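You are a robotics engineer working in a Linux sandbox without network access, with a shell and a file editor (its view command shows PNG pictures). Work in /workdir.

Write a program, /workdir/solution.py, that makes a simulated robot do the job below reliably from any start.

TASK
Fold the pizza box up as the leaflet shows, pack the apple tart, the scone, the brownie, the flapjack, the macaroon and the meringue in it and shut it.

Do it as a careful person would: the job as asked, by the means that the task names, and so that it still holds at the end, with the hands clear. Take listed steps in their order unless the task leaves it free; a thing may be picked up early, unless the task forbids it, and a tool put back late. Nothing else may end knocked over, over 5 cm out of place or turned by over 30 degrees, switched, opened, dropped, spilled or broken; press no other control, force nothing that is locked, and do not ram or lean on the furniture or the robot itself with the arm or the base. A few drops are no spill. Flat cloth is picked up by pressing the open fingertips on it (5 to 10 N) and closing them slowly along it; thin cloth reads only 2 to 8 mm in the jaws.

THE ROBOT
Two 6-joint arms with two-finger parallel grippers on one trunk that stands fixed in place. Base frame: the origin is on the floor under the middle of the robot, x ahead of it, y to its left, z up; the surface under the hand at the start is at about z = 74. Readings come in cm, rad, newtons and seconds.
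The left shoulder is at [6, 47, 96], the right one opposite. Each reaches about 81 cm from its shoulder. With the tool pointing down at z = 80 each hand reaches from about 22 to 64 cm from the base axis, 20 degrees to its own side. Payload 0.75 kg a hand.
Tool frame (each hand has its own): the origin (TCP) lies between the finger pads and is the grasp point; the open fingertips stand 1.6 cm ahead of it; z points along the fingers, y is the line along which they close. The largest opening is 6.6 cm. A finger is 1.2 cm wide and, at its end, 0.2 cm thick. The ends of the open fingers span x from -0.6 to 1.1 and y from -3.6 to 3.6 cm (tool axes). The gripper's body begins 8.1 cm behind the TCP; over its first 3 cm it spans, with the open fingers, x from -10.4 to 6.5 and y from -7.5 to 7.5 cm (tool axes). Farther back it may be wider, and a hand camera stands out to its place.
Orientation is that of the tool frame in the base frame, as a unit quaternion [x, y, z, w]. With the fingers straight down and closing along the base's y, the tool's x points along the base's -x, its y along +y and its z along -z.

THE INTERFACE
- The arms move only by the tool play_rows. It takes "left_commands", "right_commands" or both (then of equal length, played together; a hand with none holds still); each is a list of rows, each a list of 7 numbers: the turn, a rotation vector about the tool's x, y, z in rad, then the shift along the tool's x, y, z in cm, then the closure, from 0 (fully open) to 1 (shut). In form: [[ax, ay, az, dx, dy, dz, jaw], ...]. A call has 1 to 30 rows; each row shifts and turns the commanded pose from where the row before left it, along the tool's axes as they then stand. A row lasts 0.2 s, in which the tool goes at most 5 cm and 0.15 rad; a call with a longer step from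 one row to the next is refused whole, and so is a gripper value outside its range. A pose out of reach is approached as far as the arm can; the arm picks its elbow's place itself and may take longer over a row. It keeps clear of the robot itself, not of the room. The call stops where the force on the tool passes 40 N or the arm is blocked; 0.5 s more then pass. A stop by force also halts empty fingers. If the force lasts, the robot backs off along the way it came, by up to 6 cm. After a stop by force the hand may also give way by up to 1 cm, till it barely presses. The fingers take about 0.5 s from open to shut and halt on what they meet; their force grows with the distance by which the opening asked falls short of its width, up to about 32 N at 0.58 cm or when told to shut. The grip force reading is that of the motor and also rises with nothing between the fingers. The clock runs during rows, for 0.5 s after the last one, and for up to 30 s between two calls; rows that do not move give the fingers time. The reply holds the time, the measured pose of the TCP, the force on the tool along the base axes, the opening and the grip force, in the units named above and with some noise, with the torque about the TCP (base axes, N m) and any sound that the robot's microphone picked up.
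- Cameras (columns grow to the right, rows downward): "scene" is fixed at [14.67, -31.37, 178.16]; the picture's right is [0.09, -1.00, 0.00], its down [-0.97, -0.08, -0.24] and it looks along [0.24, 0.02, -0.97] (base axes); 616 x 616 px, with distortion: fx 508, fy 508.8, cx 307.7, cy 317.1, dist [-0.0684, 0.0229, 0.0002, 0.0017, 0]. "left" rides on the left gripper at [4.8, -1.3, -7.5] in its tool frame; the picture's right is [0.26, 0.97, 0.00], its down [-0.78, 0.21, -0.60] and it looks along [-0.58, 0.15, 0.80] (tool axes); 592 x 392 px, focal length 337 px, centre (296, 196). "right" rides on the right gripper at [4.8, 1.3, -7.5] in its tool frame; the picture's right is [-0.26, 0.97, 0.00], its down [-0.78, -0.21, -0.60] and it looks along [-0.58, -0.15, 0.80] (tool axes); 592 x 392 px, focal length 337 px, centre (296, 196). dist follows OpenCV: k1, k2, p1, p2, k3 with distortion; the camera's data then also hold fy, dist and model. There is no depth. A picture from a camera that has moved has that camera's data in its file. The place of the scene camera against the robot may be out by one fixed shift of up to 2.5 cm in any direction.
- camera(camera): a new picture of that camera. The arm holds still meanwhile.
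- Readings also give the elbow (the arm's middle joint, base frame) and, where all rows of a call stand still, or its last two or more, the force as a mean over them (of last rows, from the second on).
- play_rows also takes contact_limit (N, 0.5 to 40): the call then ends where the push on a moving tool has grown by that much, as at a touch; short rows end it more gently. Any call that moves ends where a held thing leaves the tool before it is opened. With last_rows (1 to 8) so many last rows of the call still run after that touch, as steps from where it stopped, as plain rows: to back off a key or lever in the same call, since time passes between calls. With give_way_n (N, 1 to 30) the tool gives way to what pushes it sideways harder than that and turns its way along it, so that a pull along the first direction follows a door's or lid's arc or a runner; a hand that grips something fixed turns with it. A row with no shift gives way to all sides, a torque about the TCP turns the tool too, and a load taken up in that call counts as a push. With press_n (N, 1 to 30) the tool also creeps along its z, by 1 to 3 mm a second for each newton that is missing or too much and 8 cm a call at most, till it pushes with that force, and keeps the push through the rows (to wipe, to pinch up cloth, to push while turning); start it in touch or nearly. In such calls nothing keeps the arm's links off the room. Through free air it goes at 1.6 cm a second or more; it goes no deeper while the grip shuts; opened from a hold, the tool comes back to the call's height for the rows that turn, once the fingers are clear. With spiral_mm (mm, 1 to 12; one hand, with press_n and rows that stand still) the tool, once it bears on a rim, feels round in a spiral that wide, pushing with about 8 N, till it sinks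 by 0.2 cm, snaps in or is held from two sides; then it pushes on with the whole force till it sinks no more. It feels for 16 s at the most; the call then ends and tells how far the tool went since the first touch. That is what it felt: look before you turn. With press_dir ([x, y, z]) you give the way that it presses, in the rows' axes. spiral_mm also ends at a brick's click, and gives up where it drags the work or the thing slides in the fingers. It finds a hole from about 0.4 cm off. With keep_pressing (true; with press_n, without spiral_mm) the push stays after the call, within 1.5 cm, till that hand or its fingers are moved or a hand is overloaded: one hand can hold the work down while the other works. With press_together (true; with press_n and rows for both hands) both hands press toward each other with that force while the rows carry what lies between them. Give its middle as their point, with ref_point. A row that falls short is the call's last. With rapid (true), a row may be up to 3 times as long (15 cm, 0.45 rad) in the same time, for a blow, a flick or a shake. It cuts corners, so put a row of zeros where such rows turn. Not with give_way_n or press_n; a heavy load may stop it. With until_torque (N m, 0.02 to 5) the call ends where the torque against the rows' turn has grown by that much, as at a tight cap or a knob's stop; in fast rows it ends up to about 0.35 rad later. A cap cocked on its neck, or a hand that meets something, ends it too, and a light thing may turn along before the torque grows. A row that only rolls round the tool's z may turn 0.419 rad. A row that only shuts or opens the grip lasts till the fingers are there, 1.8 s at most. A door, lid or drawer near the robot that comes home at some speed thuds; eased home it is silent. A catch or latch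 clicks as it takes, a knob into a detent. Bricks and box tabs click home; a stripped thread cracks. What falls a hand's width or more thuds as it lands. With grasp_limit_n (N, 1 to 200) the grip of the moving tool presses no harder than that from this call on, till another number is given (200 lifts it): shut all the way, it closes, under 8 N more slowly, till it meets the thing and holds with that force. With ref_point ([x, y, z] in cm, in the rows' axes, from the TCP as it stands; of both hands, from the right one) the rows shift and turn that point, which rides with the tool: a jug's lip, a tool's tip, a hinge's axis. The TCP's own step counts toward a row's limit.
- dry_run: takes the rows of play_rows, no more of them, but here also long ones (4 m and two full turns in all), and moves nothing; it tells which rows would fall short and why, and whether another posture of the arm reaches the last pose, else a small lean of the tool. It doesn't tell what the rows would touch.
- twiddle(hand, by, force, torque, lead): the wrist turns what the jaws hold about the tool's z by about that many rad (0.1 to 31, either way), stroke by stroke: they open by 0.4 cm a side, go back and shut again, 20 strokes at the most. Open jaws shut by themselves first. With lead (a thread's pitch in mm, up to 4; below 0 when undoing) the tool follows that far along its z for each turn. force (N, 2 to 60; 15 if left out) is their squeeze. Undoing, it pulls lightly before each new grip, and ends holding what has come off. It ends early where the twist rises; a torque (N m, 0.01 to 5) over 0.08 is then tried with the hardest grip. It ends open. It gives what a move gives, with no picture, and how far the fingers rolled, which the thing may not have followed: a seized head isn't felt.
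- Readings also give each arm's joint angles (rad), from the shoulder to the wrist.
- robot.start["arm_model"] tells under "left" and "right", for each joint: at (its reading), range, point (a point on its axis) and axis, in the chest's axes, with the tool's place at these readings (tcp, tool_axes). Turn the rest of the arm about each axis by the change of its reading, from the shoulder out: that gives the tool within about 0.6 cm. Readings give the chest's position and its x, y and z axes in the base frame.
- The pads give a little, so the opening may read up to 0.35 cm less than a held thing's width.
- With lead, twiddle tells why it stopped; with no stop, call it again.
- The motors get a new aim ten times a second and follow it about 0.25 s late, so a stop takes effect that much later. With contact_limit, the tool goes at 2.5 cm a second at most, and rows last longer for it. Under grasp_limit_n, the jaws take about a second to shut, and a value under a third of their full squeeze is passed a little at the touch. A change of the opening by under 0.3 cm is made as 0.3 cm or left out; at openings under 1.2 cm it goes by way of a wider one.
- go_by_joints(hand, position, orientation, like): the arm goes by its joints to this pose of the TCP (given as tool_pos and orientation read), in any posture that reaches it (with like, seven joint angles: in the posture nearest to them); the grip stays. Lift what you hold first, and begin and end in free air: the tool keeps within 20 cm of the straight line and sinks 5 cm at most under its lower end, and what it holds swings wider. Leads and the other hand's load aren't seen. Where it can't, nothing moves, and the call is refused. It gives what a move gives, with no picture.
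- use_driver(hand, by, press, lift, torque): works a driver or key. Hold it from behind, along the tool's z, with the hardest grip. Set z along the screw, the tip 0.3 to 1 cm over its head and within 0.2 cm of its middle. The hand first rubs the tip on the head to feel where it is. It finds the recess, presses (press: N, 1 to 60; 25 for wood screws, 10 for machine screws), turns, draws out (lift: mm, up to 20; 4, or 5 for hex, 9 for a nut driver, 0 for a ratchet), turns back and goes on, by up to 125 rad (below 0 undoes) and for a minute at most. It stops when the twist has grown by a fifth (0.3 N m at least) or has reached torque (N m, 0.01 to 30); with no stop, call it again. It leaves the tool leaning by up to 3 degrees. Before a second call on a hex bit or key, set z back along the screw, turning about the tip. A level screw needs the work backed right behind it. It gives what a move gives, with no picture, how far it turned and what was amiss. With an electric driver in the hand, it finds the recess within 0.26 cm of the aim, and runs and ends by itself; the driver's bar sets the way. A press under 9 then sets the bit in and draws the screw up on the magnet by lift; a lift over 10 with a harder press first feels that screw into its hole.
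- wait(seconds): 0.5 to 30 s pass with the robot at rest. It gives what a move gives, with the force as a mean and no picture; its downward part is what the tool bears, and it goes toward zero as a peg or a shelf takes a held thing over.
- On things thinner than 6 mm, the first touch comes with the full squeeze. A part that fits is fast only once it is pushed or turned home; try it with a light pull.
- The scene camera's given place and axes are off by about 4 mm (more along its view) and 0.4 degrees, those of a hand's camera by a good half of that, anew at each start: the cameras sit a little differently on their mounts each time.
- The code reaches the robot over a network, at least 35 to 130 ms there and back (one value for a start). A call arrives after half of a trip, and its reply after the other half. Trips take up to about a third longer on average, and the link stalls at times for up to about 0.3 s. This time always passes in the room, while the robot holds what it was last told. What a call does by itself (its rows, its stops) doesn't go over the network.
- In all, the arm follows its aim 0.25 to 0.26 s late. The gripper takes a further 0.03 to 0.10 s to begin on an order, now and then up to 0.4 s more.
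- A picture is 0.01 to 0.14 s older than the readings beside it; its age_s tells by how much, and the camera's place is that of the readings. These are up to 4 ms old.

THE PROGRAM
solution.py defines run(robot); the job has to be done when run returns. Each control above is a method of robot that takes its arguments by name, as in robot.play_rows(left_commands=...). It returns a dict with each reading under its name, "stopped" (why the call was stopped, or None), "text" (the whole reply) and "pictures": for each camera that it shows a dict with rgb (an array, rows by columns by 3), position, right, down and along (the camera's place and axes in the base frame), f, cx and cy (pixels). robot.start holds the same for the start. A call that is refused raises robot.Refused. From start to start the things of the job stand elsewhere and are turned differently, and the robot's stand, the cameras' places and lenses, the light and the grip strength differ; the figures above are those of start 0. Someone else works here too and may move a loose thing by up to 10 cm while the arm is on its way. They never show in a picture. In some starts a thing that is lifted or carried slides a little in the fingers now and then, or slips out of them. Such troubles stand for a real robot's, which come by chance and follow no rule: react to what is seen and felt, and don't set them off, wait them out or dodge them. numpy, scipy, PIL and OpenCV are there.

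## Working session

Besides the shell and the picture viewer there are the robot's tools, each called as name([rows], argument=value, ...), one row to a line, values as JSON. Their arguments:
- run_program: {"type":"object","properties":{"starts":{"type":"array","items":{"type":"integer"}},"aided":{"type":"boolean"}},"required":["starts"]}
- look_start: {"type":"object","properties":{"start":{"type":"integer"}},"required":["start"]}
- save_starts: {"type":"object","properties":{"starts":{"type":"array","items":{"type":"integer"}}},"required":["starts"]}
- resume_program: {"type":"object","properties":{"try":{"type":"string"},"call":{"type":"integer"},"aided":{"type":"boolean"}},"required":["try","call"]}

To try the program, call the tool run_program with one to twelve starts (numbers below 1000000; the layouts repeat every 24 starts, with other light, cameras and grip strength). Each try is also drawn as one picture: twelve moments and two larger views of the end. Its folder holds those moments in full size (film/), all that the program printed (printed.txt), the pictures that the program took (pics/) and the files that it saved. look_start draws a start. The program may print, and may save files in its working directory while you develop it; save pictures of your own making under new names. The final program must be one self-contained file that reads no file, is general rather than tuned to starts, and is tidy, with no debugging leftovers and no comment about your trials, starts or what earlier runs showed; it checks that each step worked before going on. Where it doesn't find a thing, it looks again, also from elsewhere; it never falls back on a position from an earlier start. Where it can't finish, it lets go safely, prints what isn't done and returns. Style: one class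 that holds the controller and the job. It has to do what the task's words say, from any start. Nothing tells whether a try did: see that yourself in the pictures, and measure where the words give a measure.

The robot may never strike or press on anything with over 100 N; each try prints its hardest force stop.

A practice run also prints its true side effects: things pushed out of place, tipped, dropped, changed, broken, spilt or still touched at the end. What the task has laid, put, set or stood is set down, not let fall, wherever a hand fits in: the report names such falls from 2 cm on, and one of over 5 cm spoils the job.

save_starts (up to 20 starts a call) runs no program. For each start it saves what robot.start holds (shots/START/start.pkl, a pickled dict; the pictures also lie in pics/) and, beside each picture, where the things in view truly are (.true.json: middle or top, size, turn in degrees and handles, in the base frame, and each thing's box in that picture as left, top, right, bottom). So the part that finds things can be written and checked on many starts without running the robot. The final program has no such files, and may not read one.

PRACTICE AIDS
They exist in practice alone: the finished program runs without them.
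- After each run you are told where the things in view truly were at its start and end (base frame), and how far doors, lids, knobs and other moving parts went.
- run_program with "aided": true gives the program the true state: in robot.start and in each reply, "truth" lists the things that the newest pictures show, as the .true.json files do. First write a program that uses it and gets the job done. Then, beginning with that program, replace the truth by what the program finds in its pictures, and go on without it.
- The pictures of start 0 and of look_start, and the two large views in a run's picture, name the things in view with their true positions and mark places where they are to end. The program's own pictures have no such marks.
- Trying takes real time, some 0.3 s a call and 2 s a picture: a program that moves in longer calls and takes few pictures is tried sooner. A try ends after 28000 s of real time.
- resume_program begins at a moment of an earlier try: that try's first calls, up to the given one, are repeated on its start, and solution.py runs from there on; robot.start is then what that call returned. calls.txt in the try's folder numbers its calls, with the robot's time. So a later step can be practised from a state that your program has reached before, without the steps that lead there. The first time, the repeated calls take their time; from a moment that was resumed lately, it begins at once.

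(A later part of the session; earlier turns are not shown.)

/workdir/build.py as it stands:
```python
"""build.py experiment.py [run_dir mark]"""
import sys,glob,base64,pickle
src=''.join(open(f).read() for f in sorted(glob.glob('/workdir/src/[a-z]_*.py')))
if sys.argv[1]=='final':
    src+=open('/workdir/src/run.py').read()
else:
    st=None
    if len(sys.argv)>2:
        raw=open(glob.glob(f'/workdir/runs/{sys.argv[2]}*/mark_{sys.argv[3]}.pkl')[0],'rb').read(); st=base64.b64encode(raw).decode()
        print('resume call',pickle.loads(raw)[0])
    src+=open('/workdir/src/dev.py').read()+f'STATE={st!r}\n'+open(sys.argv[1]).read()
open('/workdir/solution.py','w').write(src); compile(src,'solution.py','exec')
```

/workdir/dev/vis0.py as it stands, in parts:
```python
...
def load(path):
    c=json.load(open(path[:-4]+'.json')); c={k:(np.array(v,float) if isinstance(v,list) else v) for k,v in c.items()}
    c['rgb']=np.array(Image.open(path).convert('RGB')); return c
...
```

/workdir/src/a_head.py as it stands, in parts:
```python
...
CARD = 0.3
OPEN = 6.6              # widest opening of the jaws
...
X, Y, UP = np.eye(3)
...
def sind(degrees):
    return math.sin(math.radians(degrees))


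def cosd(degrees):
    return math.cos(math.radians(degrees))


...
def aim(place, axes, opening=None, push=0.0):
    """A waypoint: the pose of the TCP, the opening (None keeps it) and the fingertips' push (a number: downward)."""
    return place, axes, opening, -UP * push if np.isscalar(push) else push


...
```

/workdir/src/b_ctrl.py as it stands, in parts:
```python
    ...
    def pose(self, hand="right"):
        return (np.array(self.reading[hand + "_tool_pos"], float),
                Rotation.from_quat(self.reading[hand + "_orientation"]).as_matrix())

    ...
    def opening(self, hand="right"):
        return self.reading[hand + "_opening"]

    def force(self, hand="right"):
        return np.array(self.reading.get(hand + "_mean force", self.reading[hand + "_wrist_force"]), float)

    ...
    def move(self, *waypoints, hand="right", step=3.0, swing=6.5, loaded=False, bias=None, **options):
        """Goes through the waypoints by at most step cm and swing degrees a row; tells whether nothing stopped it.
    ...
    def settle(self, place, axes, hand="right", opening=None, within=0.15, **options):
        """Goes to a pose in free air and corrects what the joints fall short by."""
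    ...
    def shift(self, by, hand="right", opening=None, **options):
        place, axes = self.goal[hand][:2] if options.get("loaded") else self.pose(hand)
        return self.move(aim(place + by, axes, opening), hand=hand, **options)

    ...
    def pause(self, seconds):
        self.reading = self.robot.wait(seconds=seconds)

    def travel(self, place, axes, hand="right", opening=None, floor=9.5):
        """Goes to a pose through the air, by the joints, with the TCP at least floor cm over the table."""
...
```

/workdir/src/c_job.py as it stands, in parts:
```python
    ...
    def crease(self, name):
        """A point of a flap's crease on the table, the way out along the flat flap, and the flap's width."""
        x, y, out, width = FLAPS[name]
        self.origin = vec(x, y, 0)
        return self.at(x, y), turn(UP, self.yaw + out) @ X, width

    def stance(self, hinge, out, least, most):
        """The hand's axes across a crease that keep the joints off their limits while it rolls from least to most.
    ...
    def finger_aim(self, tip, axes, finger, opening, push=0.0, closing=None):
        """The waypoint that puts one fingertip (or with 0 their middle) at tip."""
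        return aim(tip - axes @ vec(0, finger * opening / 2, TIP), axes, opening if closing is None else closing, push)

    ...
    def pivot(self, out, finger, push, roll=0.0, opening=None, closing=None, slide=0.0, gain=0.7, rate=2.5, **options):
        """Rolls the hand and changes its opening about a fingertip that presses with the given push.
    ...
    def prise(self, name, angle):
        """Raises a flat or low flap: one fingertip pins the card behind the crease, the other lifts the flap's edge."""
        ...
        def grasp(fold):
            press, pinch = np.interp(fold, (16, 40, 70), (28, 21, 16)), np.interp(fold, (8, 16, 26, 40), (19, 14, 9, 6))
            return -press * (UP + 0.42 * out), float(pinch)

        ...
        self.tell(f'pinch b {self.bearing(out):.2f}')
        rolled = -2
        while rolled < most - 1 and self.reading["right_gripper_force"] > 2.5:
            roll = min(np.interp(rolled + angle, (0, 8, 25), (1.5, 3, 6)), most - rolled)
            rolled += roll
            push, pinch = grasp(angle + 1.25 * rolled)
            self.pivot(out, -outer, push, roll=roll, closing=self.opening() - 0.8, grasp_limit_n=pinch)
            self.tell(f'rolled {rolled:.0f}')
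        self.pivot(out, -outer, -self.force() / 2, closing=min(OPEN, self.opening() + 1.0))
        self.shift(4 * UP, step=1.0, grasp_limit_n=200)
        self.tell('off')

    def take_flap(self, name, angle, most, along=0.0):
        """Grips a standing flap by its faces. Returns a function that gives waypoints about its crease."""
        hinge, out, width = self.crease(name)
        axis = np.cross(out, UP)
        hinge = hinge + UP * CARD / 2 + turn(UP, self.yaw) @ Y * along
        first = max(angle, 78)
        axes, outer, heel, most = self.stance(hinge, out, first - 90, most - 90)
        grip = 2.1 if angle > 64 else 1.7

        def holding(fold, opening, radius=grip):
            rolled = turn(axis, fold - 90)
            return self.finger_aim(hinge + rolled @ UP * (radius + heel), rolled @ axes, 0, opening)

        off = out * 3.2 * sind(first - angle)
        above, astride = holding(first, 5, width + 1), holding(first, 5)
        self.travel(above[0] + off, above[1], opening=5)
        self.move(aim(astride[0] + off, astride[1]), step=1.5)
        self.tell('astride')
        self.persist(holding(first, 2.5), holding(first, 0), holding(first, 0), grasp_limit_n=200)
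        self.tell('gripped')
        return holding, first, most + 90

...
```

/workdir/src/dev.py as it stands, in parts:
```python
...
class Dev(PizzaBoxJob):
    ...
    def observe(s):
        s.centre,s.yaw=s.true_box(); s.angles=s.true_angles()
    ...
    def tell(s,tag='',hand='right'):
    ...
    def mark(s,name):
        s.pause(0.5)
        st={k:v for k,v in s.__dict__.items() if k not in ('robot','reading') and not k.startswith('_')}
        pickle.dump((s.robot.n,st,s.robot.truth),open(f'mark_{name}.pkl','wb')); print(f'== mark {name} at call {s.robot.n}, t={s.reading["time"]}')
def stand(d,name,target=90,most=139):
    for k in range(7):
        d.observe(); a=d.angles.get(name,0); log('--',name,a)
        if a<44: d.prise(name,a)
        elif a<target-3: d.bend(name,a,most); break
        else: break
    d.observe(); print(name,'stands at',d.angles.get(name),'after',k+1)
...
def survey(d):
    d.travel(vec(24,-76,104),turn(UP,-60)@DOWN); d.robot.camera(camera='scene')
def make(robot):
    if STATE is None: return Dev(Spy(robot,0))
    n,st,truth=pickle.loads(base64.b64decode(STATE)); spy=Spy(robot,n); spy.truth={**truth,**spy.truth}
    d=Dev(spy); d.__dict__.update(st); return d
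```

```bash
cd /workdir; cat runs/031_start9/log.txt
```

```text
-- right side 0.0
6 touch: op 6.61/0 F[0 0 6] M[0. 0.3 -0. ] [-0.8 -0. 0.9][5.8 -0. 0.1] box 51.5,-33.4,176.1 
7 slid: op 6.61/0 F[-5 -1 3] M[0. 0. -0.] [-1.5 0.1 0.9][5.1 0.1 0.1] box 51.7,-33.4,176.1 
13 level -2.4 b -0.59: op 6.55/0 F[-17 -1 26] M[0.1 -0.8 -0.1] [-1.6 0.1 0.3][4.9 0.1 0. ] box 51.7,-33.4,176.1 
15 pinch b -0.58: op 6.52/18 F[-12 1 27] M[0.1 -0.8 -0.1] [-1.6 0.1 0.3][4.9 0.1 0. ] box 51.8,-33.4,176.2 
16 rolled -0: op 6.52/18 F[-10 1 25] M[0. -0.8 -0. ] [-1.6 0.1 0.3][4.9 0. 0.2] box 51.8,-33.4,176.2 Rs=2
17 rolled 1: op 6.50/18 F[-11 2 26] M[0. -0.9 -0.1] [-1.6 0.1 0.3][4.9 0. 0.3] box 51.8,-33.4,176.2 Rs=4
18 rolled 3: op 6.50/18 F[-11 1 25] M[-0. -0.8 -0. ] [-1.6 0.1 0.3][4.9 0. 0.5] box 51.8,-33.4,176.2 Rs=6
19 rolled 5: op 6.50/18 F[-12 1 27] M[-0.1 -1. 0. ] [-1.6 0.1 0.3][4.9 0.1 0.7] box 51.8,-33.4,176.2 Rs=9
20 rolled 7: op 6.47/17 F[-12 1 27] M[-0.1 -1. -0. ] [-1.6 0.1 0.3][4.8 0.1 1. ] box 51.8,-33.4,176.2 Rs=12
21 rolled 10: op 6.44/16 F[-10 1 27] M[-0.1 -1. 0.1] [-1.6 0. 0.3][4.8 -0. 1.2] box 51.8,-33.4,176.4 Rs=15
22 rolled 13: op 6.41/14 F[-12 0 28] M[-0.1 -1. 0. ] [-1.6 -0. 0.3][4.6 -0. 1.7] box 51.8,-33.4,176.4 Rs=20
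23 rolled 17: op 6.36/11 F[-10 2 27] M[-0.1 -0.8 0.1] [-1.6 -0. 0.3][4.5 -0.1 2. ] box 51.8,-33.4,176.4 Rs=25
24 rolled 22: op 6.27/7 F[-10 1 26] M[-0.1 -0.7 0.1] [-1.6 -0.1 0.3][4.3 -0.1 2.5] box 51.8,-33.4,176.4 Rs=31
25 rolled 27: op 6.19/6 F[-9 1 23] M[0. -0.6 0.1] [-1.6 -0.1 0.3][3.9 -0.1 3. ] box 51.8,-33.4,176.4 Rs=38
26 rolled 33: op 5.46/0 F[-4 3 18] M[0. -0.4 0.1] [-1.6 -0.1 0.3][3. -0.1 3.2] box 51.8,-33.4,176.4 Rs=16
28 off: op 6.44/0 F[4 1 -2] M[0. -0.1 -0. ] [-2.3 0.7 3.5][3.2 0.6 6.9] box 51.9,-33.5,176.2 Rs=16
-- right side 15.8
31 touch: op 6.47/0 F[0 0 5] M[0. 0.2 -0. ] [-0.9 -0.1 0.8][5.5 -0. 0. ] box 51.9,-33.5,176.2 Rs=16
32 slid: op 6.47/0 F[-4 -1 3] M[0. 0.1 -0. ] [-1.8 0.1 0.9][4.6 0.1 0.1] box 52.1,-33.5,176.1 Rs=16
37 level -2.8 b -0.41: op 6.52/2 F[-13 0 26] M[0. -0.5 -0. ] [-1.9 0.1 0.3][4.6 0.1 -0. ] box 52.2,-33.5,176.1 Rs=16
39 pinch b -0.06: op 6.50/13 F[-11 1 29] M[0.1 0. -0. ] [-1.9 0.1 0.3][4.6 0.1 -0. ] box 52.2,-33.5,176.2 Rs=16
40 rolled 2: op 6.47/11 F[-13 0 24] M[-0.1 -0.7 0. ] [-1.9 0.1 0.3][4.6 0.1 0.4] box 52.3,-33.5,176.2 Rs=21
41 rolled 7: op 6.38/8 F[-10 1 24] M[-0. -0.8 0. ] [-1.9 0. 0.3][4.5 0. 0.9] box 52.3,-33.5,176.2 Rs=28
42 rolled 12: op 6.27/6 F[-10 1 24] M[0.1 -0.7 0.1] [-1.9 -0.1 0.3][4.3 0. 1.5] box 52.3,-33.5,176.2 Rs=35
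43 rolled 18: op 6.10/4 F[-9 0 23] M[0. -0.7 0.1] [-1.9 -0.1 0.3][3.9 -0. 2.1] box 52.3,-33.5,176.2 Rs=44
44 rolled 24: op 5.94/5 F[-6 2 18] M[0. -0.6 0.2] [-1.9 -0.1 0.3][3.6 0. 2.6] box 52.3,-33.5,176.2 Rs=52
45 rolled 30: op 5.68/3 F[-6 1 17] M[0.1 -0.4 0. ] [-1.8 -0.1 0.3][3.2 0. 3. ] box 52.3,-33.5,176.1 Rs=60
46 rolled 36: op 5.38/4 F[-6 1 16] M[0. -0.4 0.1] [-1.7 -0.1 0.3][2.7 -0. 3.4] box 52.3,-33.5,176.1 Rs=68
47 rolled 42: op 5.07/4 F[-6 1 14] M[-0.1 -0.1 0. ] [-1.5 0. 0.4][2.3 0. 3.7] box 52.3,-33.5,176.1 Rs=74
48 rolled 48: op 4.79/4 F[-8 0 15] M[-0. -0. 0.] [-1.3 0. 0.4][2. 0.1 3.9] box 52.3,-33.5,176.1 Rs=80
50 off: op 5.80/1 F[6 1 -3] M[0. -0.1 0. ] [-1.4 0. 3. ][2.6 0. 7.2] box 52.7,-34.1,175.9 z77.4 t4 Rs=40 Bw=-2
-- right side 40.4
54 touch: op 5.80/0 F[-1 -1 4] M[-0. 0. -0.] [0. 1.2 1. ][5.8 1.5 0.2] box 53.9,-33.5,173.1 Rs=40
55 slid: op 5.91/4 F[-11 -3 13] M[-0.1 0.5 -0. ] [-0.2 1.2 0.8][5.7 1.5 0.2] box 53.9,-33.5,173.1 Rs=40
58 level -3.3 b 0.00: op 5.88/3 F[-10 1 21] M[-0.2 0.2 -0.1] [-0.2 1.2 0.5][5.7 1.4 0.1] box 53.9,-33.5,173.1 Rs=40
60 pinch b 0.09: op 5.38/4 F[-8 1 21] M[-0.1 0.2 -0. ] [-0.1 1.2 0.5][5.2 1.5 0.2] box 53.9,-33.5,173.1 Rs=40
61 rolled 4: op 4.59/0 F[-5 2 12] M[-0. -0.3 0.1] [-0.1 1.1 0.5][4.5 1.4 0.6] box 53.9,-33.5,173.3 Rs=40
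63 off: op 5.57/0 F[0 0 -3] M[0. -0.1 -0. ] [-0.4 1.7 3.9][5.1 2. 4.2] box 54.1,-33.5,173.1 Rs=40
-- right side 39.5
69 touch: op 5.80/0 F[0 1 3] M[0. -0. -0.] [-1.2 -0. 1.2][4.6 -0. 0.5] box 54.1,-33.5,173.2 Rs=40
70 slid: op 5.94/3 F[-11 -4 13] M[-0. 0.4 0. ] [-1.7 -0.1 1.1][4.2 -0.1 0.5] box 54.1,-33.5,173.2 Rs=40
73 level -3.1 b 0.09: op 5.91/2 F[-10 1 21] M[-0. 0.3 -0.3] [-1.8 -0.1 0.8][4.1 -0.2 0.4] box 54.1,-33.5,173.2 Rs=40
75 pinch b 0.07: op 5.77/5 F[-9 1 21] M[0. 0.2 -0.2] [-1.8 -0.1 0.8][4. -0.1 0.4] box 54.1,-33.5,173.2 Rs=40
76 rolled 4: op 4.96/1 F[-4 2 15] M[-0.1 -0.5 -0.1] [-1.8 -0.2 0.8][3.2 -0.1 0.9] box 54.1,-33.5,173.3 Rs=45
78 off: op 5.94/0 F[0 -1 -2] M[0. 0. 0.] [-2.1 0.7 4.2][3.8 0.6 4.5] box 54.3,-33.5,173.2 Rs=40
-- right side 40.4
83 touch: op 5.63/0 F[0 0 5] M[-0. 0.1 0. ] [-1.2 0.1 1.1][4.4 0.1 0.5] box 54.3,-33.5,173.2 Rs=40
84 slid: op 5.71/2 F[-8 -1 8] M[0.1 0.3 0. ] [-1.9 -0. 1. ][3.8 -0. 0.5] box 54.3,-33.5,173.2 Rs=40
87 level -3.0 b -0.33: op 5.63/0 F[-12 0 22] M[-0.1 -0.2 -0.3] [-2. 0.1 0.8][3.7 -0. 0.5] box 54.3,-33.5,173.2 Rs=40
89 pinch b -0.06: op 5.29/3 F[-8 2 19] M[-0. 0.1 -0.1] [-1.9 0.1 0.8][3.4 0.1 0.5] box 54.3,-33.5,173.0 Rs=40
90 rolled 4: op 4.59/0 F[-5 2 15] M[-0. -0.5 -0.1] [-1.9 0. 0.7][2.6 0. 0.9] box 54.2,-33.5,173.2 Rs=53
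92 off: op 5.60/0 F[0 0 -3] M[0. -0.1 -0. ] [-2.1 0.5 4.2][3.5 0.5 4.5] box 54.6,-33.6,172.9 Rs=40
-- right side 40.3
97 touch: op 5.60/1 F[-4 -3 6] M[0. 0.3 0.1] [-1.1 0.1 1.1][4.5 0.1 0.5] box 54.6,-33.6,172.9 Rs=40
98 slid: op 5.60/1 F[-7 -1 6] M[0.1 0.1 0. ] [-1.9 0. 1.1][3.7 0.1 0.5] box 54.6,-33.6,172.9 Rs=40
101 level -3.2 b 0.24: op 5.66/3 F[-9 3 20] M[0. 0.4 -0.2] [-2. 0.2 0.8][3.6 0. 0.5] box 54.6,-33.6,172.9 Rs=40
103 pinch b 0.45: op 4.87/0 F[-4 1 17] M[0. 0.4 0.1] [-1.8 0.2 0.8][3.1 0.1 0.5] box 54.7,-33.6,172.9 Rs=41
105 off: op 5.88/0 F[0 0 -4] M[-0. -0.1 -0.1] [-2.5 0.8 4.2][3.4 0.7 3.8] box 54.7,-33.6,172.7 z74.9 t3 Rs=40
-- right side 40.5
111 touch: op 5.57/0 F[-1 -1 10] M[0. 0.4 0.1] [-1.1 0. 1.1][4.4 0.1 0.5] box 54.7,-33.6,172.6 Rs=40
112 slid: op 5.57/0 F[-4 0 2] M[-0. -0. -0.1] [-2.3 0.4 1.3][3.2 0.4 0.6] box 54.7,-33.6,172.6 Rs=40
116 level -3.0 b -0.11: op 5.63/3 F[-9 2 19] M[-0. 0. -0.3] [-2.5 0.6 0.8][3.2 0.4 0.5] box 54.7,-33.6,172.6 Rs=41
118 pinch b 0.13: op 5.38/5 F[-9 1 21] M[-0. 0.3 -0.1] [-2.4 0.6 0.8][3. 0.4 0.5] box 54.7,-33.6,172.6 Rs=43
119 rolled 4: op 4.70/1 F[-4 3 15] M[-0.1 -0.5 -0.1] [-2.4 0.5 0.8][2.3 0.5 0.9] box 54.7,-33.6,172.6 Rs=58
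121 off: op 5.71/0 F[1 0 -3] M[-0. -0.1 -0. ] [-2.6 0.8 4.1][3.1 0.6 4.3] box 55.0,-34.0,173.5 z75.0 t4 Rs=45
123 astride: op 5.01/0 F[-3 0 2] M[-0. 0.1 0. ] [-0.4 4.1 2.2][4.5 4.1 1.2] box 54.9,-34.0,173.3 Rs=40
124 gripped: op 0.25/31 F[0 -1 10] M[-0.1 -0.3 -0.1] [0.8 4.1 2.6][1. 4.1 2.6] box 56.5,-34.2,173.5 Rs=71
125 carried: op 0.22/32 F[4 2 6] M[0. -0.2 0.2] [0.6 4.2 2.6][0.8 4.2 2.6] box 44.1,-41.5,184.8 Rs=74
126 off: op 4.00/0 F[-1 0 -2] M[0. -0.1 0. ] [0.2 4.6 7.3][4.1 4.3 6.5] box 44.5,-41.6,184.8 Rs=40
-- left side 0.4
134 touch: op 6.61/0 F[1 1 8] M[0. -0.4 0.1] [-5.6 -0.1 -0. ][0.9 -0.1 0.8] box 44.5,-41.6,184.8 Rs=40
135 slid: op 6.61/0 F[10 2 5] M[0. -0.2 0. ] [-5. -0.1 -0.1][1.6 -0.2 0.7] box 44.5,-41.6,184.8 Rs=40
141 level -1.5 b -0.35: op 6.58/0 F[17 2 28] M[-0.1 0.4 -0.3] [-4.9 -0.1 -0.1][1.7 -0.2 0.1] box 44.5,-41.6,184.8 Rs=40
143 pinch b -0.29: op 6.22/13 F[11 0 26] M[-0.2 0.3 -0.2] [-4.8 -0.1 -0.1][1.4 -0.2 0.1] box 44.3,-41.6,185.1 Rs=40
144 rolled -0: op 6.19/18 F[15 2 28] M[-0.2 0.9 -0.3] [-4.8 -0. 0.1][1.4 -0.1 0.1] box 44.3,-41.6,185.1 Rs=40 Ls=2
145 rolled 1: op 6.16/18 F[14 2 27] M[-0.2 0.9 -0.3] [-4.8 -0.1 0.2][1.4 -0.1 0.1] box 44.3,-41.6,185.1 Rs=40 Ls=4
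146 rolled 3: op 6.16/17 F[12 1 28] M[-0.2 1. -0.4] [-4.8 -0. 0.4][1.4 -0.2 0.1] box 44.3,-41.6,185.1 Rs=40 Ls=6
147 rolled 5: op 6.16/17 F[12 1 29] M[-0.1 1. -0.4] [-4.8 -0. 0.7][1.4 -0.1 0.1] box 44.3,-41.6,185.1 Rs=40 Ls=9
148 rolled 7: op 6.13/16 F[11 0 29] M[-0.2 1. -0.4] [-4.7 -0.1 0.9][1.4 -0.1 0.1] box 44.3,-41.6,185.1 Rs=40 Ls=11
149 rolled 10: op 6.10/15 F[11 1 28] M[-0.2 1.1 -0.3] [-4.6 -0.1 1.2][1.4 -0.1 0.2] box 44.3,-41.6,185.1 Rs=40 Ls=14
150 rolled 14: op 6.05/14 F[10 1 27] M[-0.2 1. -0.3] [-4.5 -0.1 1.6][1.4 -0.1 0.2] box 44.3,-41.6,185.1 Rs=40 Ls=18
151 rolled 18: op 5.07/0 F[3 -1 30] M[-0.3 0.8 -0.1] [-3.4 -0.2 1.7][1.5 -0.1 0.2] box 44.3,-41.6,185.1 Rs=40 Ls=3
153 off: op 6.08/0 F[2 0 -3] M[0. -0.1 0. ] [-3.6 -0.5 4.4][2.2 -0.6 2.8] box 44.0,-41.6,185.5 Rs=40 Ls=3
-- left side 2.7
158 touch: op 6.58/0 F[0 0 4] M[0.1 0. 0. ] [0.9 0. 1.1][-5.7 -0. 0.3] box 44.0,-41.6,185.5 Rs=40 Ls=3
159 slid: op 6.61/1 F[9 0 5] M[0. -0.3 0. ] [1.4 -0. 1. ][-5.2 -0. 0.3] box 44.0,-41.7,185.5 Rs=40 Ls=3
165 level -1.3 b 0.20: op 6.61/0 F[12 0 30] M[0.1 -0.6 0.2] [1.4 0.2 0.3][-5.2 0.1 0.2] box 43.8,-41.7,185.7 Rs=40 Ls=3
167 pinch b -0.02: op 6.10/13 F[13 2 27] M[0. -0.2 0. ] [1. 0.1 0.4][-5.1 0.1 0.2] box 43.7,-41.7,185.7 Rs=40 Ls=3
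168 rolled -0: op 5.85/18 F[15 2 28] M[-0.1 0.7 0.2] [0.8 0.1 0.4][-5.1 0.2 0.3] box 43.5,-41.7,185.6 Rs=40 Ls=4
169 rolled 2: op 5.85/19 F[13 1 26] M[-0.1 0.8 0.2] [0.8 0.1 0.4][-5.1 0.2 0.5] box 43.5,-41.7,185.5 Rs=40 Ls=6
170 rolled 4: op 5.85/18 F[13 1 27] M[-0.1 0.8 0.2] [0.8 0.2 0.4][-5.1 0.2 0.8] box 43.5,-41.7,185.5 Rs=40 Ls=9
171 rolled 7: op 5.82/18 F[13 1 28] M[-0.1 0.9 0.2] [0.7 0.2 0.4][-5.1 0.3 1.1] box 43.4,-41.7,185.5 Rs=40 Ls=13
172 rolled 10: op 5.80/15 F[10 0 29] M[-0.1 1. 0.2] [0.7 0.3 0.4][-5. 0.4 1.4] box 43.4,-41.7,185.4 Rs=40 Ls=16
173 rolled 14: op 5.77/12 F[9 1 29] M[-0.1 1. 0.1] [0.7 0.4 0.4][-4.9 0.5 1.8] box 43.4,-41.7,185.4 Rs=40 Ls=19
174 rolled 18: op 5.74/8 F[9 0 26] M[-0. 0.9 0.1] [0.8 0.4 0.5][-4.7 0.6 2.2] box 43.4,-41.7,185.4 Rs=40 Ls=24
175 rolled 23: op 5.68/7 F[6 0 26] M[-0. 0.8 0.1] [0.8 0.6 0.5][-4.4 0.7 2.7] box 43.4,-41.7,185.4 Rs=40 Ls=30
176 rolled 29: op 5.63/4 F[2 0 25] M[-0. 0.8 0.1] [0.9 0.7 0.4][-4. 0.9 3.1] box 43.4,-41.7,185.4 Rs=40 Ls=37
177 rolled 35: op 4.79/0 F[0 0 23] M[-0. 0.4 0. ] [1.1 0.8 0.4][-2.9 0.9 3.1] box 43.4,-41.7,185.4 Rs=40 Ls=14
179 off: op 5.77/0 F[3 0 -3] M[-0.1 -0. 0. ] [1.8 0.9 3.1][-3. 1. 6.2] box 43.2,-41.8,185.7 Rs=40 Ls=14
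-- left side 14.3
183 touch: op 6.58/0 F[-1 0 3] M[0. 0.1 0. ] [0.8 0.1 1. ][-5.8 0.1 0.3] box 43.2,-41.8,185.7 Rs=40 Ls=14
184 slid: op 6.61/0 F[10 0 6] M[0. -0.2 0. ] [1.5 0.2 0.9][-5. 0.1 0.2] box 43.2,-41.8,185.7 Rs=40 Ls=14
189 level -1.2 b -0.29: op 6.61/1 F[14 1 29] M[-0. 0.3 0.3] [1.6 0.3 0.3][-5.1 0.2 0.2] box 43.2,-41.8,185.7 Rs=40 Ls=14
191 pinch b -0.02: op 6.41/12 F[12 1 27] M[-0. -0.2 0. ] [1.5 0.2 0.4][-4.9 0.2 0.2] box 43.2,-41.8,185.7 Rs=40 Ls=15
192 rolled 2: op 6.16/12 F[13 0 33] M[-0.2 1.1 0.3] [1.3 0.3 0.4][-4.9 0.2 0.6] box 43.1,-41.8,185.4 Rs=40 Ls=20
193 rolled 6: op 6.10/11 F[10 0 28] M[-0.2 0.9 0.2] [1.3 0.3 0.4][-4.8 0.3 1.1] box 43.0,-41.8,185.4 Rs=40 Ls=26
194 rolled 11: op 6.02/8 F[8 1 27] M[-0.2 0.9 0.2] [1.3 0.4 0.4][-4.6 0.4 1.6] box 43.0,-41.8,185.4 Rs=40 Ls=32
195 rolled 17: op 5.91/7 F[5 0 26] M[-0.2 0.9 0.2] [1.3 0.5 0.5][-4.3 0.5 2.2] box 43.0,-41.8,185.4 Rs=40 Ls=41
196 rolled 23: op 5.74/5 F[2 -1 25] M[-0.1 0.6 0.2] [1.4 0.7 0.5][-3.9 0.7 2.8] box 43.0,-41.8,185.4 Rs=40 Ls=49
197 rolled 29: op 5.49/4 F[2 -2 21] M[-0.1 0.4 0.2] [1.4 0.8 0.5][-3.4 0.8 3.2] box 43.0,-41.8,185.4 Rs=40 Ls=57
198 rolled 35: op 5.18/4 F[4 0 16] M[-0. 0.2 0.1] [1.4 0.8 0.5][-2.8 0.9 3.5] box 43.0,-41.8,185.4 Rs=40 Ls=64
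199 rolled 41: op 4.96/5 F[6 0 16] M[0. -0. -0.1] [1.4 0.8 0.4][-2.3 0.9 3.7] box 43.0,-41.8,185.4 Rs=40 Ls=71
200 rolled 47: op 4.79/3 F[5 -1 17] M[-0.1 0.2 0. ] [1.4 0.8 0.4][-1.8 1. 3.9] box 43.0,-41.8,185.4 Rs=40 Ls=78
202 off: op 5.80/0 F[2 0 -3] M[0.1 -0.1 0. ] [1.4 0.6 2.7][-2.7 0.7 6.8] box 41.8,-41.9,185.8 Rs=40 Ls=39
-- left side 38.8
208 touch: op 5.77/0 F[-1 -1 4] M[-0. 0. 0.] [1.1 0.1 0.9][-4.7 0.1 0.2] box 41.8,-41.9,185.8 Rs=40 Ls=39
209 slid: op 5.88/2 F[10 1 6] M[0. -0.2 0. ] [1.6 0.1 0.9][-4.2 0.1 0.2] box 41.8,-41.9,185.8 Rs=40 Ls=39
214 level -1.6 b -0.09: op 5.88/3 F[10 0 22] M[-0. -0. 0.2] [1.7 0.2 0.4][-4.2 0.1 0.2] box 41.8,-41.9,185.8 Rs=40 Ls=39
216 pinch b 0.09: op 5.74/6 F[10 0 20] M[0. -0.3 0.2] [1.7 0.2 0.3][-4. 0.1 0.2] box 41.9,-41.9,185.8 Rs=40 Ls=39
217 rolled 4: op 4.93/1 F[4 -1 27] M[-0.1 0.9 0.1] [1.7 0.3 0.4][-3.2 0.4 0.6] box 41.9,-41.9,185.8 Rs=40 Ls=51
219 off: op 5.94/0 F[0 0 -3] M[-0. -0.1 -0.1] [1.8 0.4 3.2][-4.1 0.5 3.4] box 40.9,-42.1,186.7 Rs=40 Ls=39
-- left side 38.9
224 touch: op 5.94/0 F[-2 -1 3] M[0. 0.1 0. ] [1.3 0.1 1. ][-4.6 0. 0.2] box 40.9,-42.1,186.7 Rs=40 Ls=39
225 slid: op 5.74/2 F[10 0 6] M[0.1 -0.3 0. ] [1.9 0. 0.9][-3.8 0. 0.2] box 40.9,-42.1,186.7 Rs=40 Ls=39
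232 level -1.3 b -0.65: op 5.80/0 F[10 0 26] M[-0.1 0.8 0.1] [2. 0.3 0.3][-3.8 0.3 0.2] box 40.7,-42.1,186.8 Rs=40 Ls=39
234 pinch b -0.35: op 5.29/6 F[8 0 24] M[-0. 0.3 0. ] [2. 0.3 0.4][-3.3 0.3 0.2] box 40.7,-42.1,186.8 Rs=40 Ls=46
235 rolled 4: op 4.65/2 F[4 0 26] M[-0.1 0.8 0.1] [2. 0.4 0.4][-2.6 0.4 0.7] box 40.7,-42.1,186.8 Rs=40 Ls=60
237 off: op 5.71/0 F[0 0 -2] M[0. -0.1 -0. ] [1.5 0.5 3.5][-4.2 0.7 3.8] box 39.4,-42.4,188.3 Rs=40 Ls=39
-- left side 39.0
243 touch: op 5.71/0 F[1 -1 4] M[0. -0.1 -0. ] [1.2 -0. 0.9][-4.5 -0. 0.2] box 39.4,-42.4,188.3 Rs=40 Ls=39
244 slid: op 5.77/2 F[9 1 5] M[0.1 -0.2 0. ] [1.8 -0. 0.9][-4. -0. 0.2] box 39.4,-42.4,188.3 Rs=40 Ls=39
249 level -1.5 b -0.16: op 5.77/2 F[12 2 20] M[0.1 0. 0.1] [1.8 0.1 0.4][-3.9 0.1 0.2] box 39.4,-42.4,188.3 Rs=40 Ls=39
251 pinch b 0.00: op 5.52/5 F[11 1 22] M[-0. -0.2 0.1] [1.8 0.1 0.3][-3.7 0.1 0.2] box 39.4,-42.4,188.3 Rs=40 Ls=40
252 rolled 4: op 4.65/1 F[6 0 24] M[-0. 0.8 0.1] [1.8 0.2 0.4][-2.8 0.3 0.6] box 39.4,-42.4,188.3 Rs=40 Ls=56
254 off: op 5.66/0 F[0 0 -3] M[0. -0. -0.1] [1.6 0.3 3.5][-4.1 0.4 3.7] box 38.0,-42.6,189.4 Rs=40 Ls=39
-- left side 39.0
261 touch: op 5.63/0 F[0 0 8] M[0. -0.3 -0. ] [1.1 0. 0.8][-4.5 -0. 0.2] box 38.0,-42.6,189.4 Rs=40 Ls=39
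262 slid: op 5.71/1 F[8 1 4] M[0. -0.2 0. ] [2. -0. 0.8][-3.7 -0. 0.2] box 38.0,-42.6,189.4 Rs=40 Ls=39
267 level -1.6 b 0.05: op 5.71/3 F[10 1 22] M[0. -0.2 0.2] [2. 0.2 0.3][-3.7 0.1 0.2] box 38.0,-42.6,189.7 Rs=40 Ls=39
269 pinch b 0.08: op 5.57/5 F[7 2 20] M[0.1 -0.2 0. ] [2. 0.2 0.3][-3.6 0.1 0.2] box 38.0,-42.6,189.7 Rs=40 Ls=41
270 rolled 4: op 4.87/0 F[7 0 28] M[-0.1 0.8 0.1] [2. 0.3 0.4][-2.9 0.3 0.6] box 38.0,-42.6,189.7 Rs=40 Ls=56
272 off: op 5.85/0 F[1 1 -2] M[0.1 0. -0. ] [1.7 0.4 3.4][-4.2 0.6 3.6] box 36.6,-43.0,191.3 Rs=40 Ls=39
  [273] !! right hand out of reach, approached as far as the arm can: row 12 (row 12: the arm would meet the robot's body; short by 1.8 cm and 0.017 rad)
  [274] !! right hand out of reach, approached as far as the arm can: row 1 (row 1: the arm would meet the robot's body; short by 1.5 cm and 0.0 rad)
274 astride: op 4.96/0 F[0 0 -1] M[0.1 0.1 0. ] [5.6 4. 7.1][0.8 3.9 8.2] box 36.6,-43.0,191.4 Rs=40
275 gripped: op 0.00/25 F[-2 1 1] M[0.1 -0. -0. ] [0.3 4.2 2. ][0.3 4.2 2. ] box 36.6,-43.0,191.3 Rs=36 Ls=39
276 carried: op 0.00/25 F[-2 1 0] M[0.1 0. 0. ] [-5.4 3.4 2. ][-5.4 3.4 2. ] box 36.6,-43.0,191.3 Rs=36 Ls=39
277 off: op 4.00/0 F[-1 0 -3] M[-0. -0.1 -0. ] [-3.3 3. 6.7][-7.1 3.8 7.6] box 36.6,-43.0,191.3 Rs=36 Ls=39
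```

```bash
cd /workdir; python3 - <<'EOF'
s=open('src/c_job.py').read()
a=s.index("        self.pivot(out, -outer, -self.force() / 2, closing=min(OPEN"); b=s.index('    def take_flap(')
new='''        self.pivot(out, -outer, -self.force() / 2, closing=min(OPEN, self.opening() + 0.8))
        place, axes = self.pose()
        clear = place + 0.5 * UP - axes[:, 2] * (1.5 + width * sind(angle))
        self.move(aim(clear, axes), aim(clear + 3 * UP, axes), step=1.0, grasp_limit_n=200)
        self.tell('off')

    def stand_up(self, name, angle):
        """Closes the jaws on a half-raised flap with one fingertip pinning the card behind its crease."""
        hinge, out, width = self.crease(name)
        axes, outer, heel, most = self.stance(hinge, out, -3, 20)
        wide, tip = min(OPEN, width * cosd(angle) + 2.2), hinge - 0.9 * out + UP * (CARD + heel)
        above = self.finger_aim(tip + UP * (width * sind(angle) + 0.6), axes, -outer, wide)
        self.travel(above[0] + UP, axes, opening=wide)
        self.settle(*above[:2])
        self.move(self.finger_aim(tip + 0.4 * UP, axes, -outer, wide), self.finger_aim(tip, axes, -outer, wide, 5), step=0.8)
        self.pivot(out, -outer, -14 * UP)
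        self.tell('down')
        self.pivot(out, -outer, -14 * UP, opening=1.6)
        self.tell('half')
        self.pivot(out, -outer, -4 * UP, opening=0.4, slide=0.6)
        self.tell('closed')
        self.pivot(out, -outer, -3 * UP, roll=most, closing=0, rate=5)
        self.tell('rolled')
        self.pause(2)
        self.pivot(out, -outer, -3 * UP, roll=-most, closing=0, rate=5)
        self.pivot(out, -outer, -3 * UP, opening=3.5)
        self.shift(6 * UP, step=1.5)
        self.tell('off')

'''
s=s[:a]+new+s[b:]
s=s.replace("np.interp(fold, (8, 16, 26, 40), (19, 14, 9, 6))","np.interp(fold + angle, (14, 24, 36, 56), (19, 15, 10, 6))")
open('src/c_job.py','w').write(s)
d=open('src/dev.py').read()
d=d.replace("""        if a<44: d.prise(name,a)
""","""        if a<32: d.prise(name,a)
        elif a<48: d.stand_up(name,a)
""")
open('src/dev.py','w').write(d)
EOF
cat > tmp/e.py <<'EOF'
def run(robot):
    d=make(robot); survey(d); d.observe()
    first,second=('right side','left side') if d.centre[0]>43 else ('left side','right side')
    stand(d,first); place(d,first); d.mark('one')
    stand(d,second); place(d,'right side'); d.mark('sides')
    stand(d,'inner wall',target=40); d.mark('inner')
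    survey(d)
EOF
python3 build.py tmp/e.py
```

```text
(no output)
```

run_program(starts=[9], aided=true)

```text
start 9: the program ran to its end; ended at 528 s after 319 calls; force stops 0; side effects: none; picture: runs/032_start9/film.png
truly, at the start (base frame, cm): pizza box middle [51.5, -33.4, 74.1], turned 176.0 degrees; apple tart middle [40.4, 6.2, 74.9], turned -104.0 degrees; pizza box inside top [51.5, -33.5, 74.3], turned 176.0 degrees; scone middle [38.5, -1.5, 75.2], turned -29.0 degrees; brownie middle [49.2, 6.7, 75.0], turned -88.0 degrees; flapjack middle [49.5, 0.7, 74.9], turned -17.0 degrees; macaroon middle [58.0, 3.3, 75.2], turned -73.0 degrees; meringue middle [53.5, -8.6, 75.2], turned -98.0 degrees; folded green t-shirt middle [45.6, 86.1, 77.0], turned -89.0 degrees; folded blue t-shirt middle [46.1, 86.6, 75.0], turned -91.0 degrees; pizza box right front ear middle [40.2, -19.8, 74.1], turned to -0.0 degrees (shut 90.0, open 0.0); pizza box right side middle [39.4, -32.6, 74.1], turned to 0.0 degrees (shut 90.0, open 0.0); pizza box wall top middle [52.6, -17.9, 74.1], turned to -0.0 degrees (shut 90.0, open 0.0); pizza box inner wall middle [52.7, -15.1, 74.1], turned to 0.0 degrees (shut 90.0, open 0.0); pizza box front wall middle [52.4, -20.7, 74.1], turned to -0.0 degrees (shut 90.0, open 0.0); pizza box right back ear middle [38.6, -45.2, 74.1], turned to 0.0 degrees (shut 90.0, open 0.0)
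truly, at the end (base frame, cm): pizza box middle [42.7, -59.3, 74.2], turned -178.0 degrees; apple tart middle [40.4, 6.2, 74.9], turned -104.0 degrees; pizza box inside top [42.7, -59.5, 74.3], turned -178.0 degrees; scone middle [38.5, -1.5, 75.2], turned -29.0 degrees; brownie middle [49.2, 6.7, 75.0], turned -88.0 degrees; flapjack middle [49.5, 0.7, 74.9], turned -17.0 degrees; macaroon middle [58.0, 3.3, 75.2], turned -73.0 degrees; meringue middle [53.5, -8.6, 75.2], turned -98.0 degrees; folded green t-shirt middle [45.6, 86.1, 77.0], turned -89.0 degrees; pizza box right back ear middle [33.1, -72.3, 76.6], turned to -1.0 degrees (shut 90.0, open 0.0); folded blue t-shirt middle [46.1, 86.6, 75.0], turned -91.0 degrees; pizza box right lid wing middle [32.5, -84.9, 74.2], turned to 0.1 degrees (shut 90.0, open 0.0); pizza box right side middle [32.7, -59.7, 76.6], turned to 81.4 degrees (shut 90.0, open 0.0); pizza box back wall middle [43.2, -72.0, 74.2], turned to -0.0 degrees (shut 90.0, open 0.0); pizza box lid middle [43.6, -84.1, 74.1], turned to 0.0 degrees (shut 90.0, open 0.0); pizza box left back ear middle [53.2, -71.6, 76.6], turned to -1.0 degrees (shut 90.0, open 0.0)
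truly, parts that move: pizza box right front ear turns from 90 (shut) to 0 (open) degrees: -0 at the start, -5 to -0 on the way, -0.9 at the end; pizza box right side turns from 90 (shut) to 0 (open) degrees: 0 at the start, 0 to 137.9 on the way, 81.4 at the end; pizza box wall top turns from 90 (shut) to 0 (open) degrees: -0 at the start, -0.1 to 14.7 on the way, 1.2 at the end; pizza box inner wall turns from 90 (shut) to 0 (open) degrees: 0 at the start, 0 to 55.6 on the way, 25.8 at the end; pizza box front wall turns from 90 (shut) to 0 (open) degrees: -0 at the start, -2.8 to 0.7 on the way, 0.5 at the end; pizza box right back ear turns from 90 (shut) to 0 (open) degrees: 0 at the start, -5.1 to 0 on the way, -1 at the end; pizza box right lid wing turns from 90 (shut) to 0 (open) degrees: 0 at the start, 0 to 0.1 on the way, 0.1 at the end; pizza box lid flap turns from 90 (shut) to 0 (open) degrees: 0 at the start, 0 to 0 on the way, 0 at the end
right side stands at 81.9 after 4
== mark one at call 79, t=150.1
left side stands at 82.3 after 5
== mark sides at call 182, t=339.8
inner wall stands at 25.8 after 7
== mark inner at call 317, t=524.3
```

```bash
cd /workdir; grep -v -E "touch|slid|rolled [0-9-]|level|pinch" runs/032_start9/log.txt
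```

```text
-- right side 0.0
26 off: op 6.24/0 F[-1 0 -2] M[0.1 -0.1 -0. ] [-2.2 0.7 4.2][3.6 0.6 6.5] box 51.7,-33.4,176.5 Rs=7
-- right side 7.0
55 off: op 6.08/0 F[7 2 -2] M[-0. -0.1 -0. ] [-2.9 0.5 4.1][1.1 0.4 8.6] box 52.7,-33.6,176.1 Rs=35
-- right side 35.0
59 down: op 6.33/0 F[-2 0 16] M[-0. -0.6 0. ] [-0.7 0.1 0.3][5.6 0.1 0.3] box 52.7,-33.6,176.1 Rs=35
60 half: op 1.46/2 F[-8 -3 20] M[0.1 -0.4 -0.1] [-0.1 0. 0.3][1.4 0. 0.3] box 52.5,-33.6,176.4 Rs=71
  [61] STOP row 5: the held thing left the tool; the commanded pose is now the mea
61 closed: op 0.53/3 F[-1 0 1] M[0.1 -0.3 -0.1] [-0.1 0. 0.3][0.5 0. 0.3] box 52.1,-33.6,176.8 Rs=82
62 rolled: op 0.53/3 F[-3 -1 2] M[0. -0.3 0. ] [-0.1 -0.1 0.4][0.4 -0.1 0.6] box 52.0,-33.6,177.1 Rs=101
66 off: op 3.53/0 F[0 0 -3] M[0. -0. -0.] [0.2 0.1 5.7][3.8 0.1 5.8] box 52.3,-33.7,176.8 Rs=56
-- right side 56.4
68 astride: op 5.04/0 F[-3 0 2] M[0. 0.1 0.1] [-0.7 -0.2 2.8][4.2 -0.2 1.8] box 52.3,-33.7,176.8 Rs=56
69 gripped: op 0.20/32 F[-7 -1 9] M[-0.2 -0. -0.2] [0.2 -0.2 2.7][0.4 -0.2 2.7] box 52.2,-33.6,177.4 Rs=78
70 bent 139.0: op 0.20/32 F[-6 0 4] M[0. -0.3 0. ] [-2. -0.8 1.8][-1.9 -0.8 2. ] box 52.1,-34.0,178.6 Rs=137
71 held: op 0.20/32 F[-5 0 3] M[0. -0.2 0. ] [-2. -0.7 1.8][-1.9 -0.7 1.9] box 52.2,-34.0,178.3 Rfe=-5 Rs=138 Rbe=-5
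73 off: op 2.97/0 F[1 0 -3] M[-0. -0.1 -0.1] [-0.7 -0.5 7.2][2.3 -0.6 6.9] box 52.4,-34.0,178.6 Rs=82
75 astride: op 4.98/0 F[-1 0 2] M[0. 0.1 -0.1] [-1.9 3.9 2.4][3.1 3.9 1.8] box 52.4,-34.0,178.6 Rs=82
76 gripped: op 0.20/33 F[0 0 2] M[-0.2 0.1 -0.1] [0.2 3.9 2. ][0.4 3.9 2. ] box 52.2,-33.9,178.8 Rs=82
77 carried: op 0.17/33 F[3 1 -2] M[-0.1 0.1 0.1] [0.2 4. 2.3][0.3 4. 2.3] box 42.6,-42.4,183.0 z74.4 t1 Rs=82
78 off: op 3.98/0 F[0 0 -3] M[-0. -0.1 -0. ] [-1.7 4.1 7.7][2.2 3.9 7.1] box 42.6,-42.4,182.9 Rs=82
-- left side 0.3
102 off: op 5.94/0 F[1 0 -3] M[0. -0. 0.] [-3.8 -0.4 4.8][2. -0.5 3.6] box 41.8,-42.5,184.2 Rs=82 Ls=3
-- left side 2.8
  [129] STOP row 5: the held thing left the tool; the commanded pose is now the mea
131 off: op 5.57/0 F[4 -1 -2] M[0. -0. 0.1] [1.9 1.8 5.7][-2.2 1.9 9.4] box 41.5,-42.5,183.8 Rs=82 Ls=20
-- left side 19.8
157 off: op 5.01/0 F[3 0 -2] M[0.1 -0.1 0. ] [1.2 1.2 5. ][-2.3 1.2 8.6] box 38.2,-43.5,184.5 Rs=81 Ls=38
-- left side 37.9
162 down: op 6.05/0 F[1 0 10] M[-0. 0.2 -0. ] [1.2 0.2 0.4][-4.8 0.2 0.3] box 38.2,-43.5,184.5 Rs=81 Ls=38
163 half: op 1.74/3 F[6 -1 16] M[-0. 0.4 0.1] [1. 0.3 0.4][-0.7 0.3 0.4] box 38.3,-43.5,184.5 Rs=81 Ls=79
164 closed: op 0.53/3 F[3 0 5] M[0. 0.2 -0. ] [0. 0.3 0.4][-0.5 0.3 0.4] box 38.0,-43.5,184.8 Rs=81 Ls=82
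165 rolled: op 0.22/32 F[-2 -2 8] M[0. 0.4 0.2] [0.1 0.7 0.4][-0.1 0.7 0.5] box 38.4,-43.5,185.5 Rs=81 Ls=106
169 off: op 3.53/0 F[-1 0 -2] M[0. -0.1 -0. ] [-0.2 0.2 6.2][-3.8 0.3 6.2] box 37.6,-43.9,185.1 Rs=81 Ls=59
-- left side 58.8
171 astride: op 5.04/0 F[1 -1 2] M[-0. 0.1 0.1] [0.8 -0.1 2.6][-4.1 -0.1 1.6] box 37.6,-43.9,185.1 Rs=81 Ls=59
172 gripped: op 0.20/32 F[2 0 0] M[-0. 0.1 -0.1] [-0.5 -0.1 2.1][-0.7 -0.1 2.1] box 37.5,-44.1,186.1 Rs=81 Ls=76
173 bent 139.0: op 0.22/32 F[2 0 6] M[-0.3 0.2 -0.1] [1.9 0.9 1.2][1.7 0.9 1.4] box 37.8,-43.5,189.7 Rs=81 Ls=137 Lfe=-2 Lbe=-2
174 held: op 0.20/32 F[2 0 5] M[-0.2 0.1 0.1] [1.9 0.9 1.2][1.8 0.9 1.3] box 37.8,-43.5,189.7 Rs=81 Ls=138 Lfe=-6 Lbe=-6
176 off: op 2.97/0 F[0 0 -2] M[0. -0.1 -0. ] [0.9 0.4 6.9][-2.1 0.4 6.6] box 37.4,-43.5,186.4 Rs=81 Ls=82
178 astride: op 4.98/0 F[0 0 1] M[0.1 0. 0.1] [2.9 3.7 1.9][-2. 3.7 2.6] box 37.4,-43.5,186.4 Rs=81 Ls=82
179 gripped: op 0.20/32 F[-1 0 3] M[-0. -0.1 -0.1] [0.3 3.6 2.1][0.1 3.7 2.2] box 37.2,-43.5,186.8 Rs=81 Ls=82
180 carried: op 0.17/32 F[-3 0 0] M[0.2 0. 0. ] [0.3 3.6 2.4][0.1 3.7 2.4] box 42.5,-42.9,181.6 z74.3 t1 Rs=82 Ls=82
181 off: op 3.98/0 F[0 1 -3] M[-0. -0.1 -0. ] [2. 3.7 7.1][-1.9 3.8 7.7] box 42.5,-42.9,181.6 Rs=82 Ls=82
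-- inner wall 0.1
212 off: op 6.33/0 F[3 0 -4] M[0. -0. -0.1] [-0.4 1.4 4. ][-0.5 -2.9 8.6] box 42.3,-45.7,180.3 z76.8 t4 Rs=82 Iw=25 Fw=-3 Ls=82
-- inner wall 25.0
228 off: op 5.10/0 F[0 0 -2] M[0. -0.1 0. ] [-0.3 0.2 6.7][-0.4 -4.9 6.6] box 42.3,-48.1,180.3 Rs=82 Iw=26 Ls=82
-- inner wall 25.8
246 off: op 5.24/0 F[0 0 -3] M[0.1 -0.1 -0. ] [-0.2 0.4 7. ][-0.4 -4.8 6.8] box 42.3,-50.2,180.9 Rs=82 Iw=26 Ls=82
-- inner wall 25.8
264 off: op 5.04/0 F[0 -1 -2] M[0. -0.1 0. ] [0.1 0.3 6.9][0. -4.8 6.8] box 42.4,-52.4,180.6 Rs=82 Iw=26 Ls=82
-- inner wall 25.8
280 off: op 5.04/0 F[-1 0 -3] M[-0. -0.1 0. ] [-0.1 0.2 6.8][-0.3 -4.8 6.7] box 42.6,-54.6,181.0 Rs=82 Iw=26 Ls=82
-- inner wall 25.8
299 off: op 4.84/0 F[0 -1 -3] M[0. -0.1 0. ] [-0. 0.1 7. ][-0.2 -4.8 6.9] box 42.7,-57.1,181.5 Rs=81 Iw=26 Ls=82
-- inner wall 25.8
316 off: op 5.10/0 F[0 0 -2] M[0. -0. 0.] [-0.1 0.2 7. ][-0.3 -4.9 6.9] box 42.7,-59.3,182.1 Rs=81 Iw=26 Ls=82
```

```bash
cd /workdir; awk '/-- inner wall/{n++} n>=1&&n<=2' runs/032_start9/log.txt | sed 's/Rs=8. //; s/Ls=8.//' | awk 'NR<6||NR%2==0||NR>18'; python3 - <<'EOF'
import json,glob
r=[]
for s in range(24):
    t=json.load(open(f'shots/{s}/pics/000_scene.true.json'))
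    t=t if isinstance(t,list) else t['things']
    p=[x['centre'] for x in t if x['name'] in('apple tart','scone','brownie','flapjack','macaroon','meringue')]
    m=min(p,key=lambda c:c[1]); r.append((m[0],m[1]))
print(r)
EOF
```

```text
-- inner wall 0.1
185 touch: op 6.58/0 F[-3 -1 7] M[0.1 0.1 -0. ] [0.1 0.3 0.9][0.1 -6.2 0.1] box 42.5,-42.9,181.6 
186 slid: op 6.61/0 F[3 7 5] M[0.3 0.1 -0. ] [0.1 0.4 0.8][0.1 -6.1 0.1] box 42.5,-42.9,181.6 
194 level -1.0 b -0.61: op 6.44/0 F[1 14 30] M[-1. 0.2 -0.1] [0.1 0.9 0.2][0.1 -5.5 0.1] box 42.5,-42.9,181.6 
196 pinch b -0.58: op 6.38/19 F[0 12 28] M[-0.9 0.3 -0.1] [0.1 0.9 0.2][0.1 -5.4 0.1] box 42.5,-42.9,181.6 
197 rolled -0: op 6.38/19 F[-1 11 28] M[-0.9 0.3 -0.1] [0.1 0.9 0.2][0.1 -5.4 0.2] box 42.5,-42.9,181.6 
199 rolled 3: op 6.38/18 F[-1 12 30] M[-1. 0.3 -0. ] [-0. 0.9 0.2][-0. -5.4 0.6] box 42.5,-42.9,181.8 Wt=3 Iw=3 
201 rolled 7: op 6.33/17 F[0 12 28] M[-0.8 0.3 -0. ] [-0.1 1. 0.3][-0.1 -5.3 1.1] box 42.5,-42.9,181.8 Wt=6 Iw=6 
203 rolled 13: op 6.27/18 F[0 11 28] M[-0.7 0.3 0. ] [-0.2 1. 0.3][-0.2 -5. 1.9] box 42.5,-42.9,181.8 Wt=10 Iw=10 
205 rolled 22: op 6.19/11 F[-3 9 27] M[-0.6 0.2 -0. ] [-0.3 1.2 0.4][-0.3 -4.5 2.8] box 42.5,-42.9,181.8 Wt=15 Iw=17 
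207 rolled 33: op 5.94/7 F[1 10 19] M[-0.1 0. 0.1] [-0.4 1.3 0.5][-0.3 -3.6 3.8] box 42.5,-42.9,181.7 Wt=14 Iw=33 
209 rolled 45: op 5.63/4 F[-1 7 18] M[-0.1 -0. 0.1] [-0.4 1.4 0.5][-0.4 -2.6 4.5] box 42.5,-42.9,181.7 Wt=11 Iw=51 
210 rolled 48: op 5.52/4 F[-1 7 17] M[-0. -0. 0.] [-0.4 1.4 0.5][-0.4 -2.3 4.6] box 42.5,-43.0,181.7 Wt=10 Iw=56 
212 off: op 6.33/0 F[3 0 -4] M[0. -0. -0.1] [-0.4 1.4 4. ][-0.5 -2.9 8.6] box 42.3,-45.7,180.3 z76.8 t4 Iw=25 Fw=-3 
-- inner wall 25.0
215 touch: op 6.58/0 F[-1 0 6] M[0.1 0.1 0. ] [-0. 0.6 0.9][-0. -5.9 0.1] box 42.2,-45.9,180.3 Iw=24 
216 slid: op 6.61/0 F[1 6 8] M[0.3 0.2 -0. ] [-0.1 0.7 0.9][-0. -5.9 0.1] box 42.2,-45.9,180.3 Iw=24 
224 level -0.9 b -0.61: op 6.47/0 F[0 12 28] M[-0.9 0.3 -0.1] [-0.2 0.8 0.2][-0.1 -5.7 0.1] box 42.2,-45.9,180.3 Iw=24 
226 pinch b -0.64: op 4.31/2 F[-2 7 29] M[-0.7 0.3 -0.1] [-0.3 0.8 0.2][-0.2 -3.5 0.1] box 42.2,-45.9,180.3 Wt=6 Iw=41 
228 off: op 5.10/0 F[0 0 -2] M[0. -0.1 0. ] [-0.3 0.2 6.7][-0.4 -4.9 6.6] box 42.3,-48.1,180.3 Iw=26 
[(35.6, -11.9), (51.9, -14.7), (60.7, -10.4), (53.5, -7.0), (48.0, -9.4), (44.0, -8.6), (36.5, -14.1), (35.8, -6.1), (32.3, -11.2), (53.5, -8.6), (58.9, -11.4), (51.3, -3.8), (55.0, -11.3), (49.2, -7.0), (56.2, -12.4), (43.8, -8.4), (54.9, -8.5), (45.9, -12.0), (51.3, -8.8), (55.8, -6.5), (55.1, -9.8), (56.2, -7.2), (37.2, -6.4), (52.9, -10.7)]
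```

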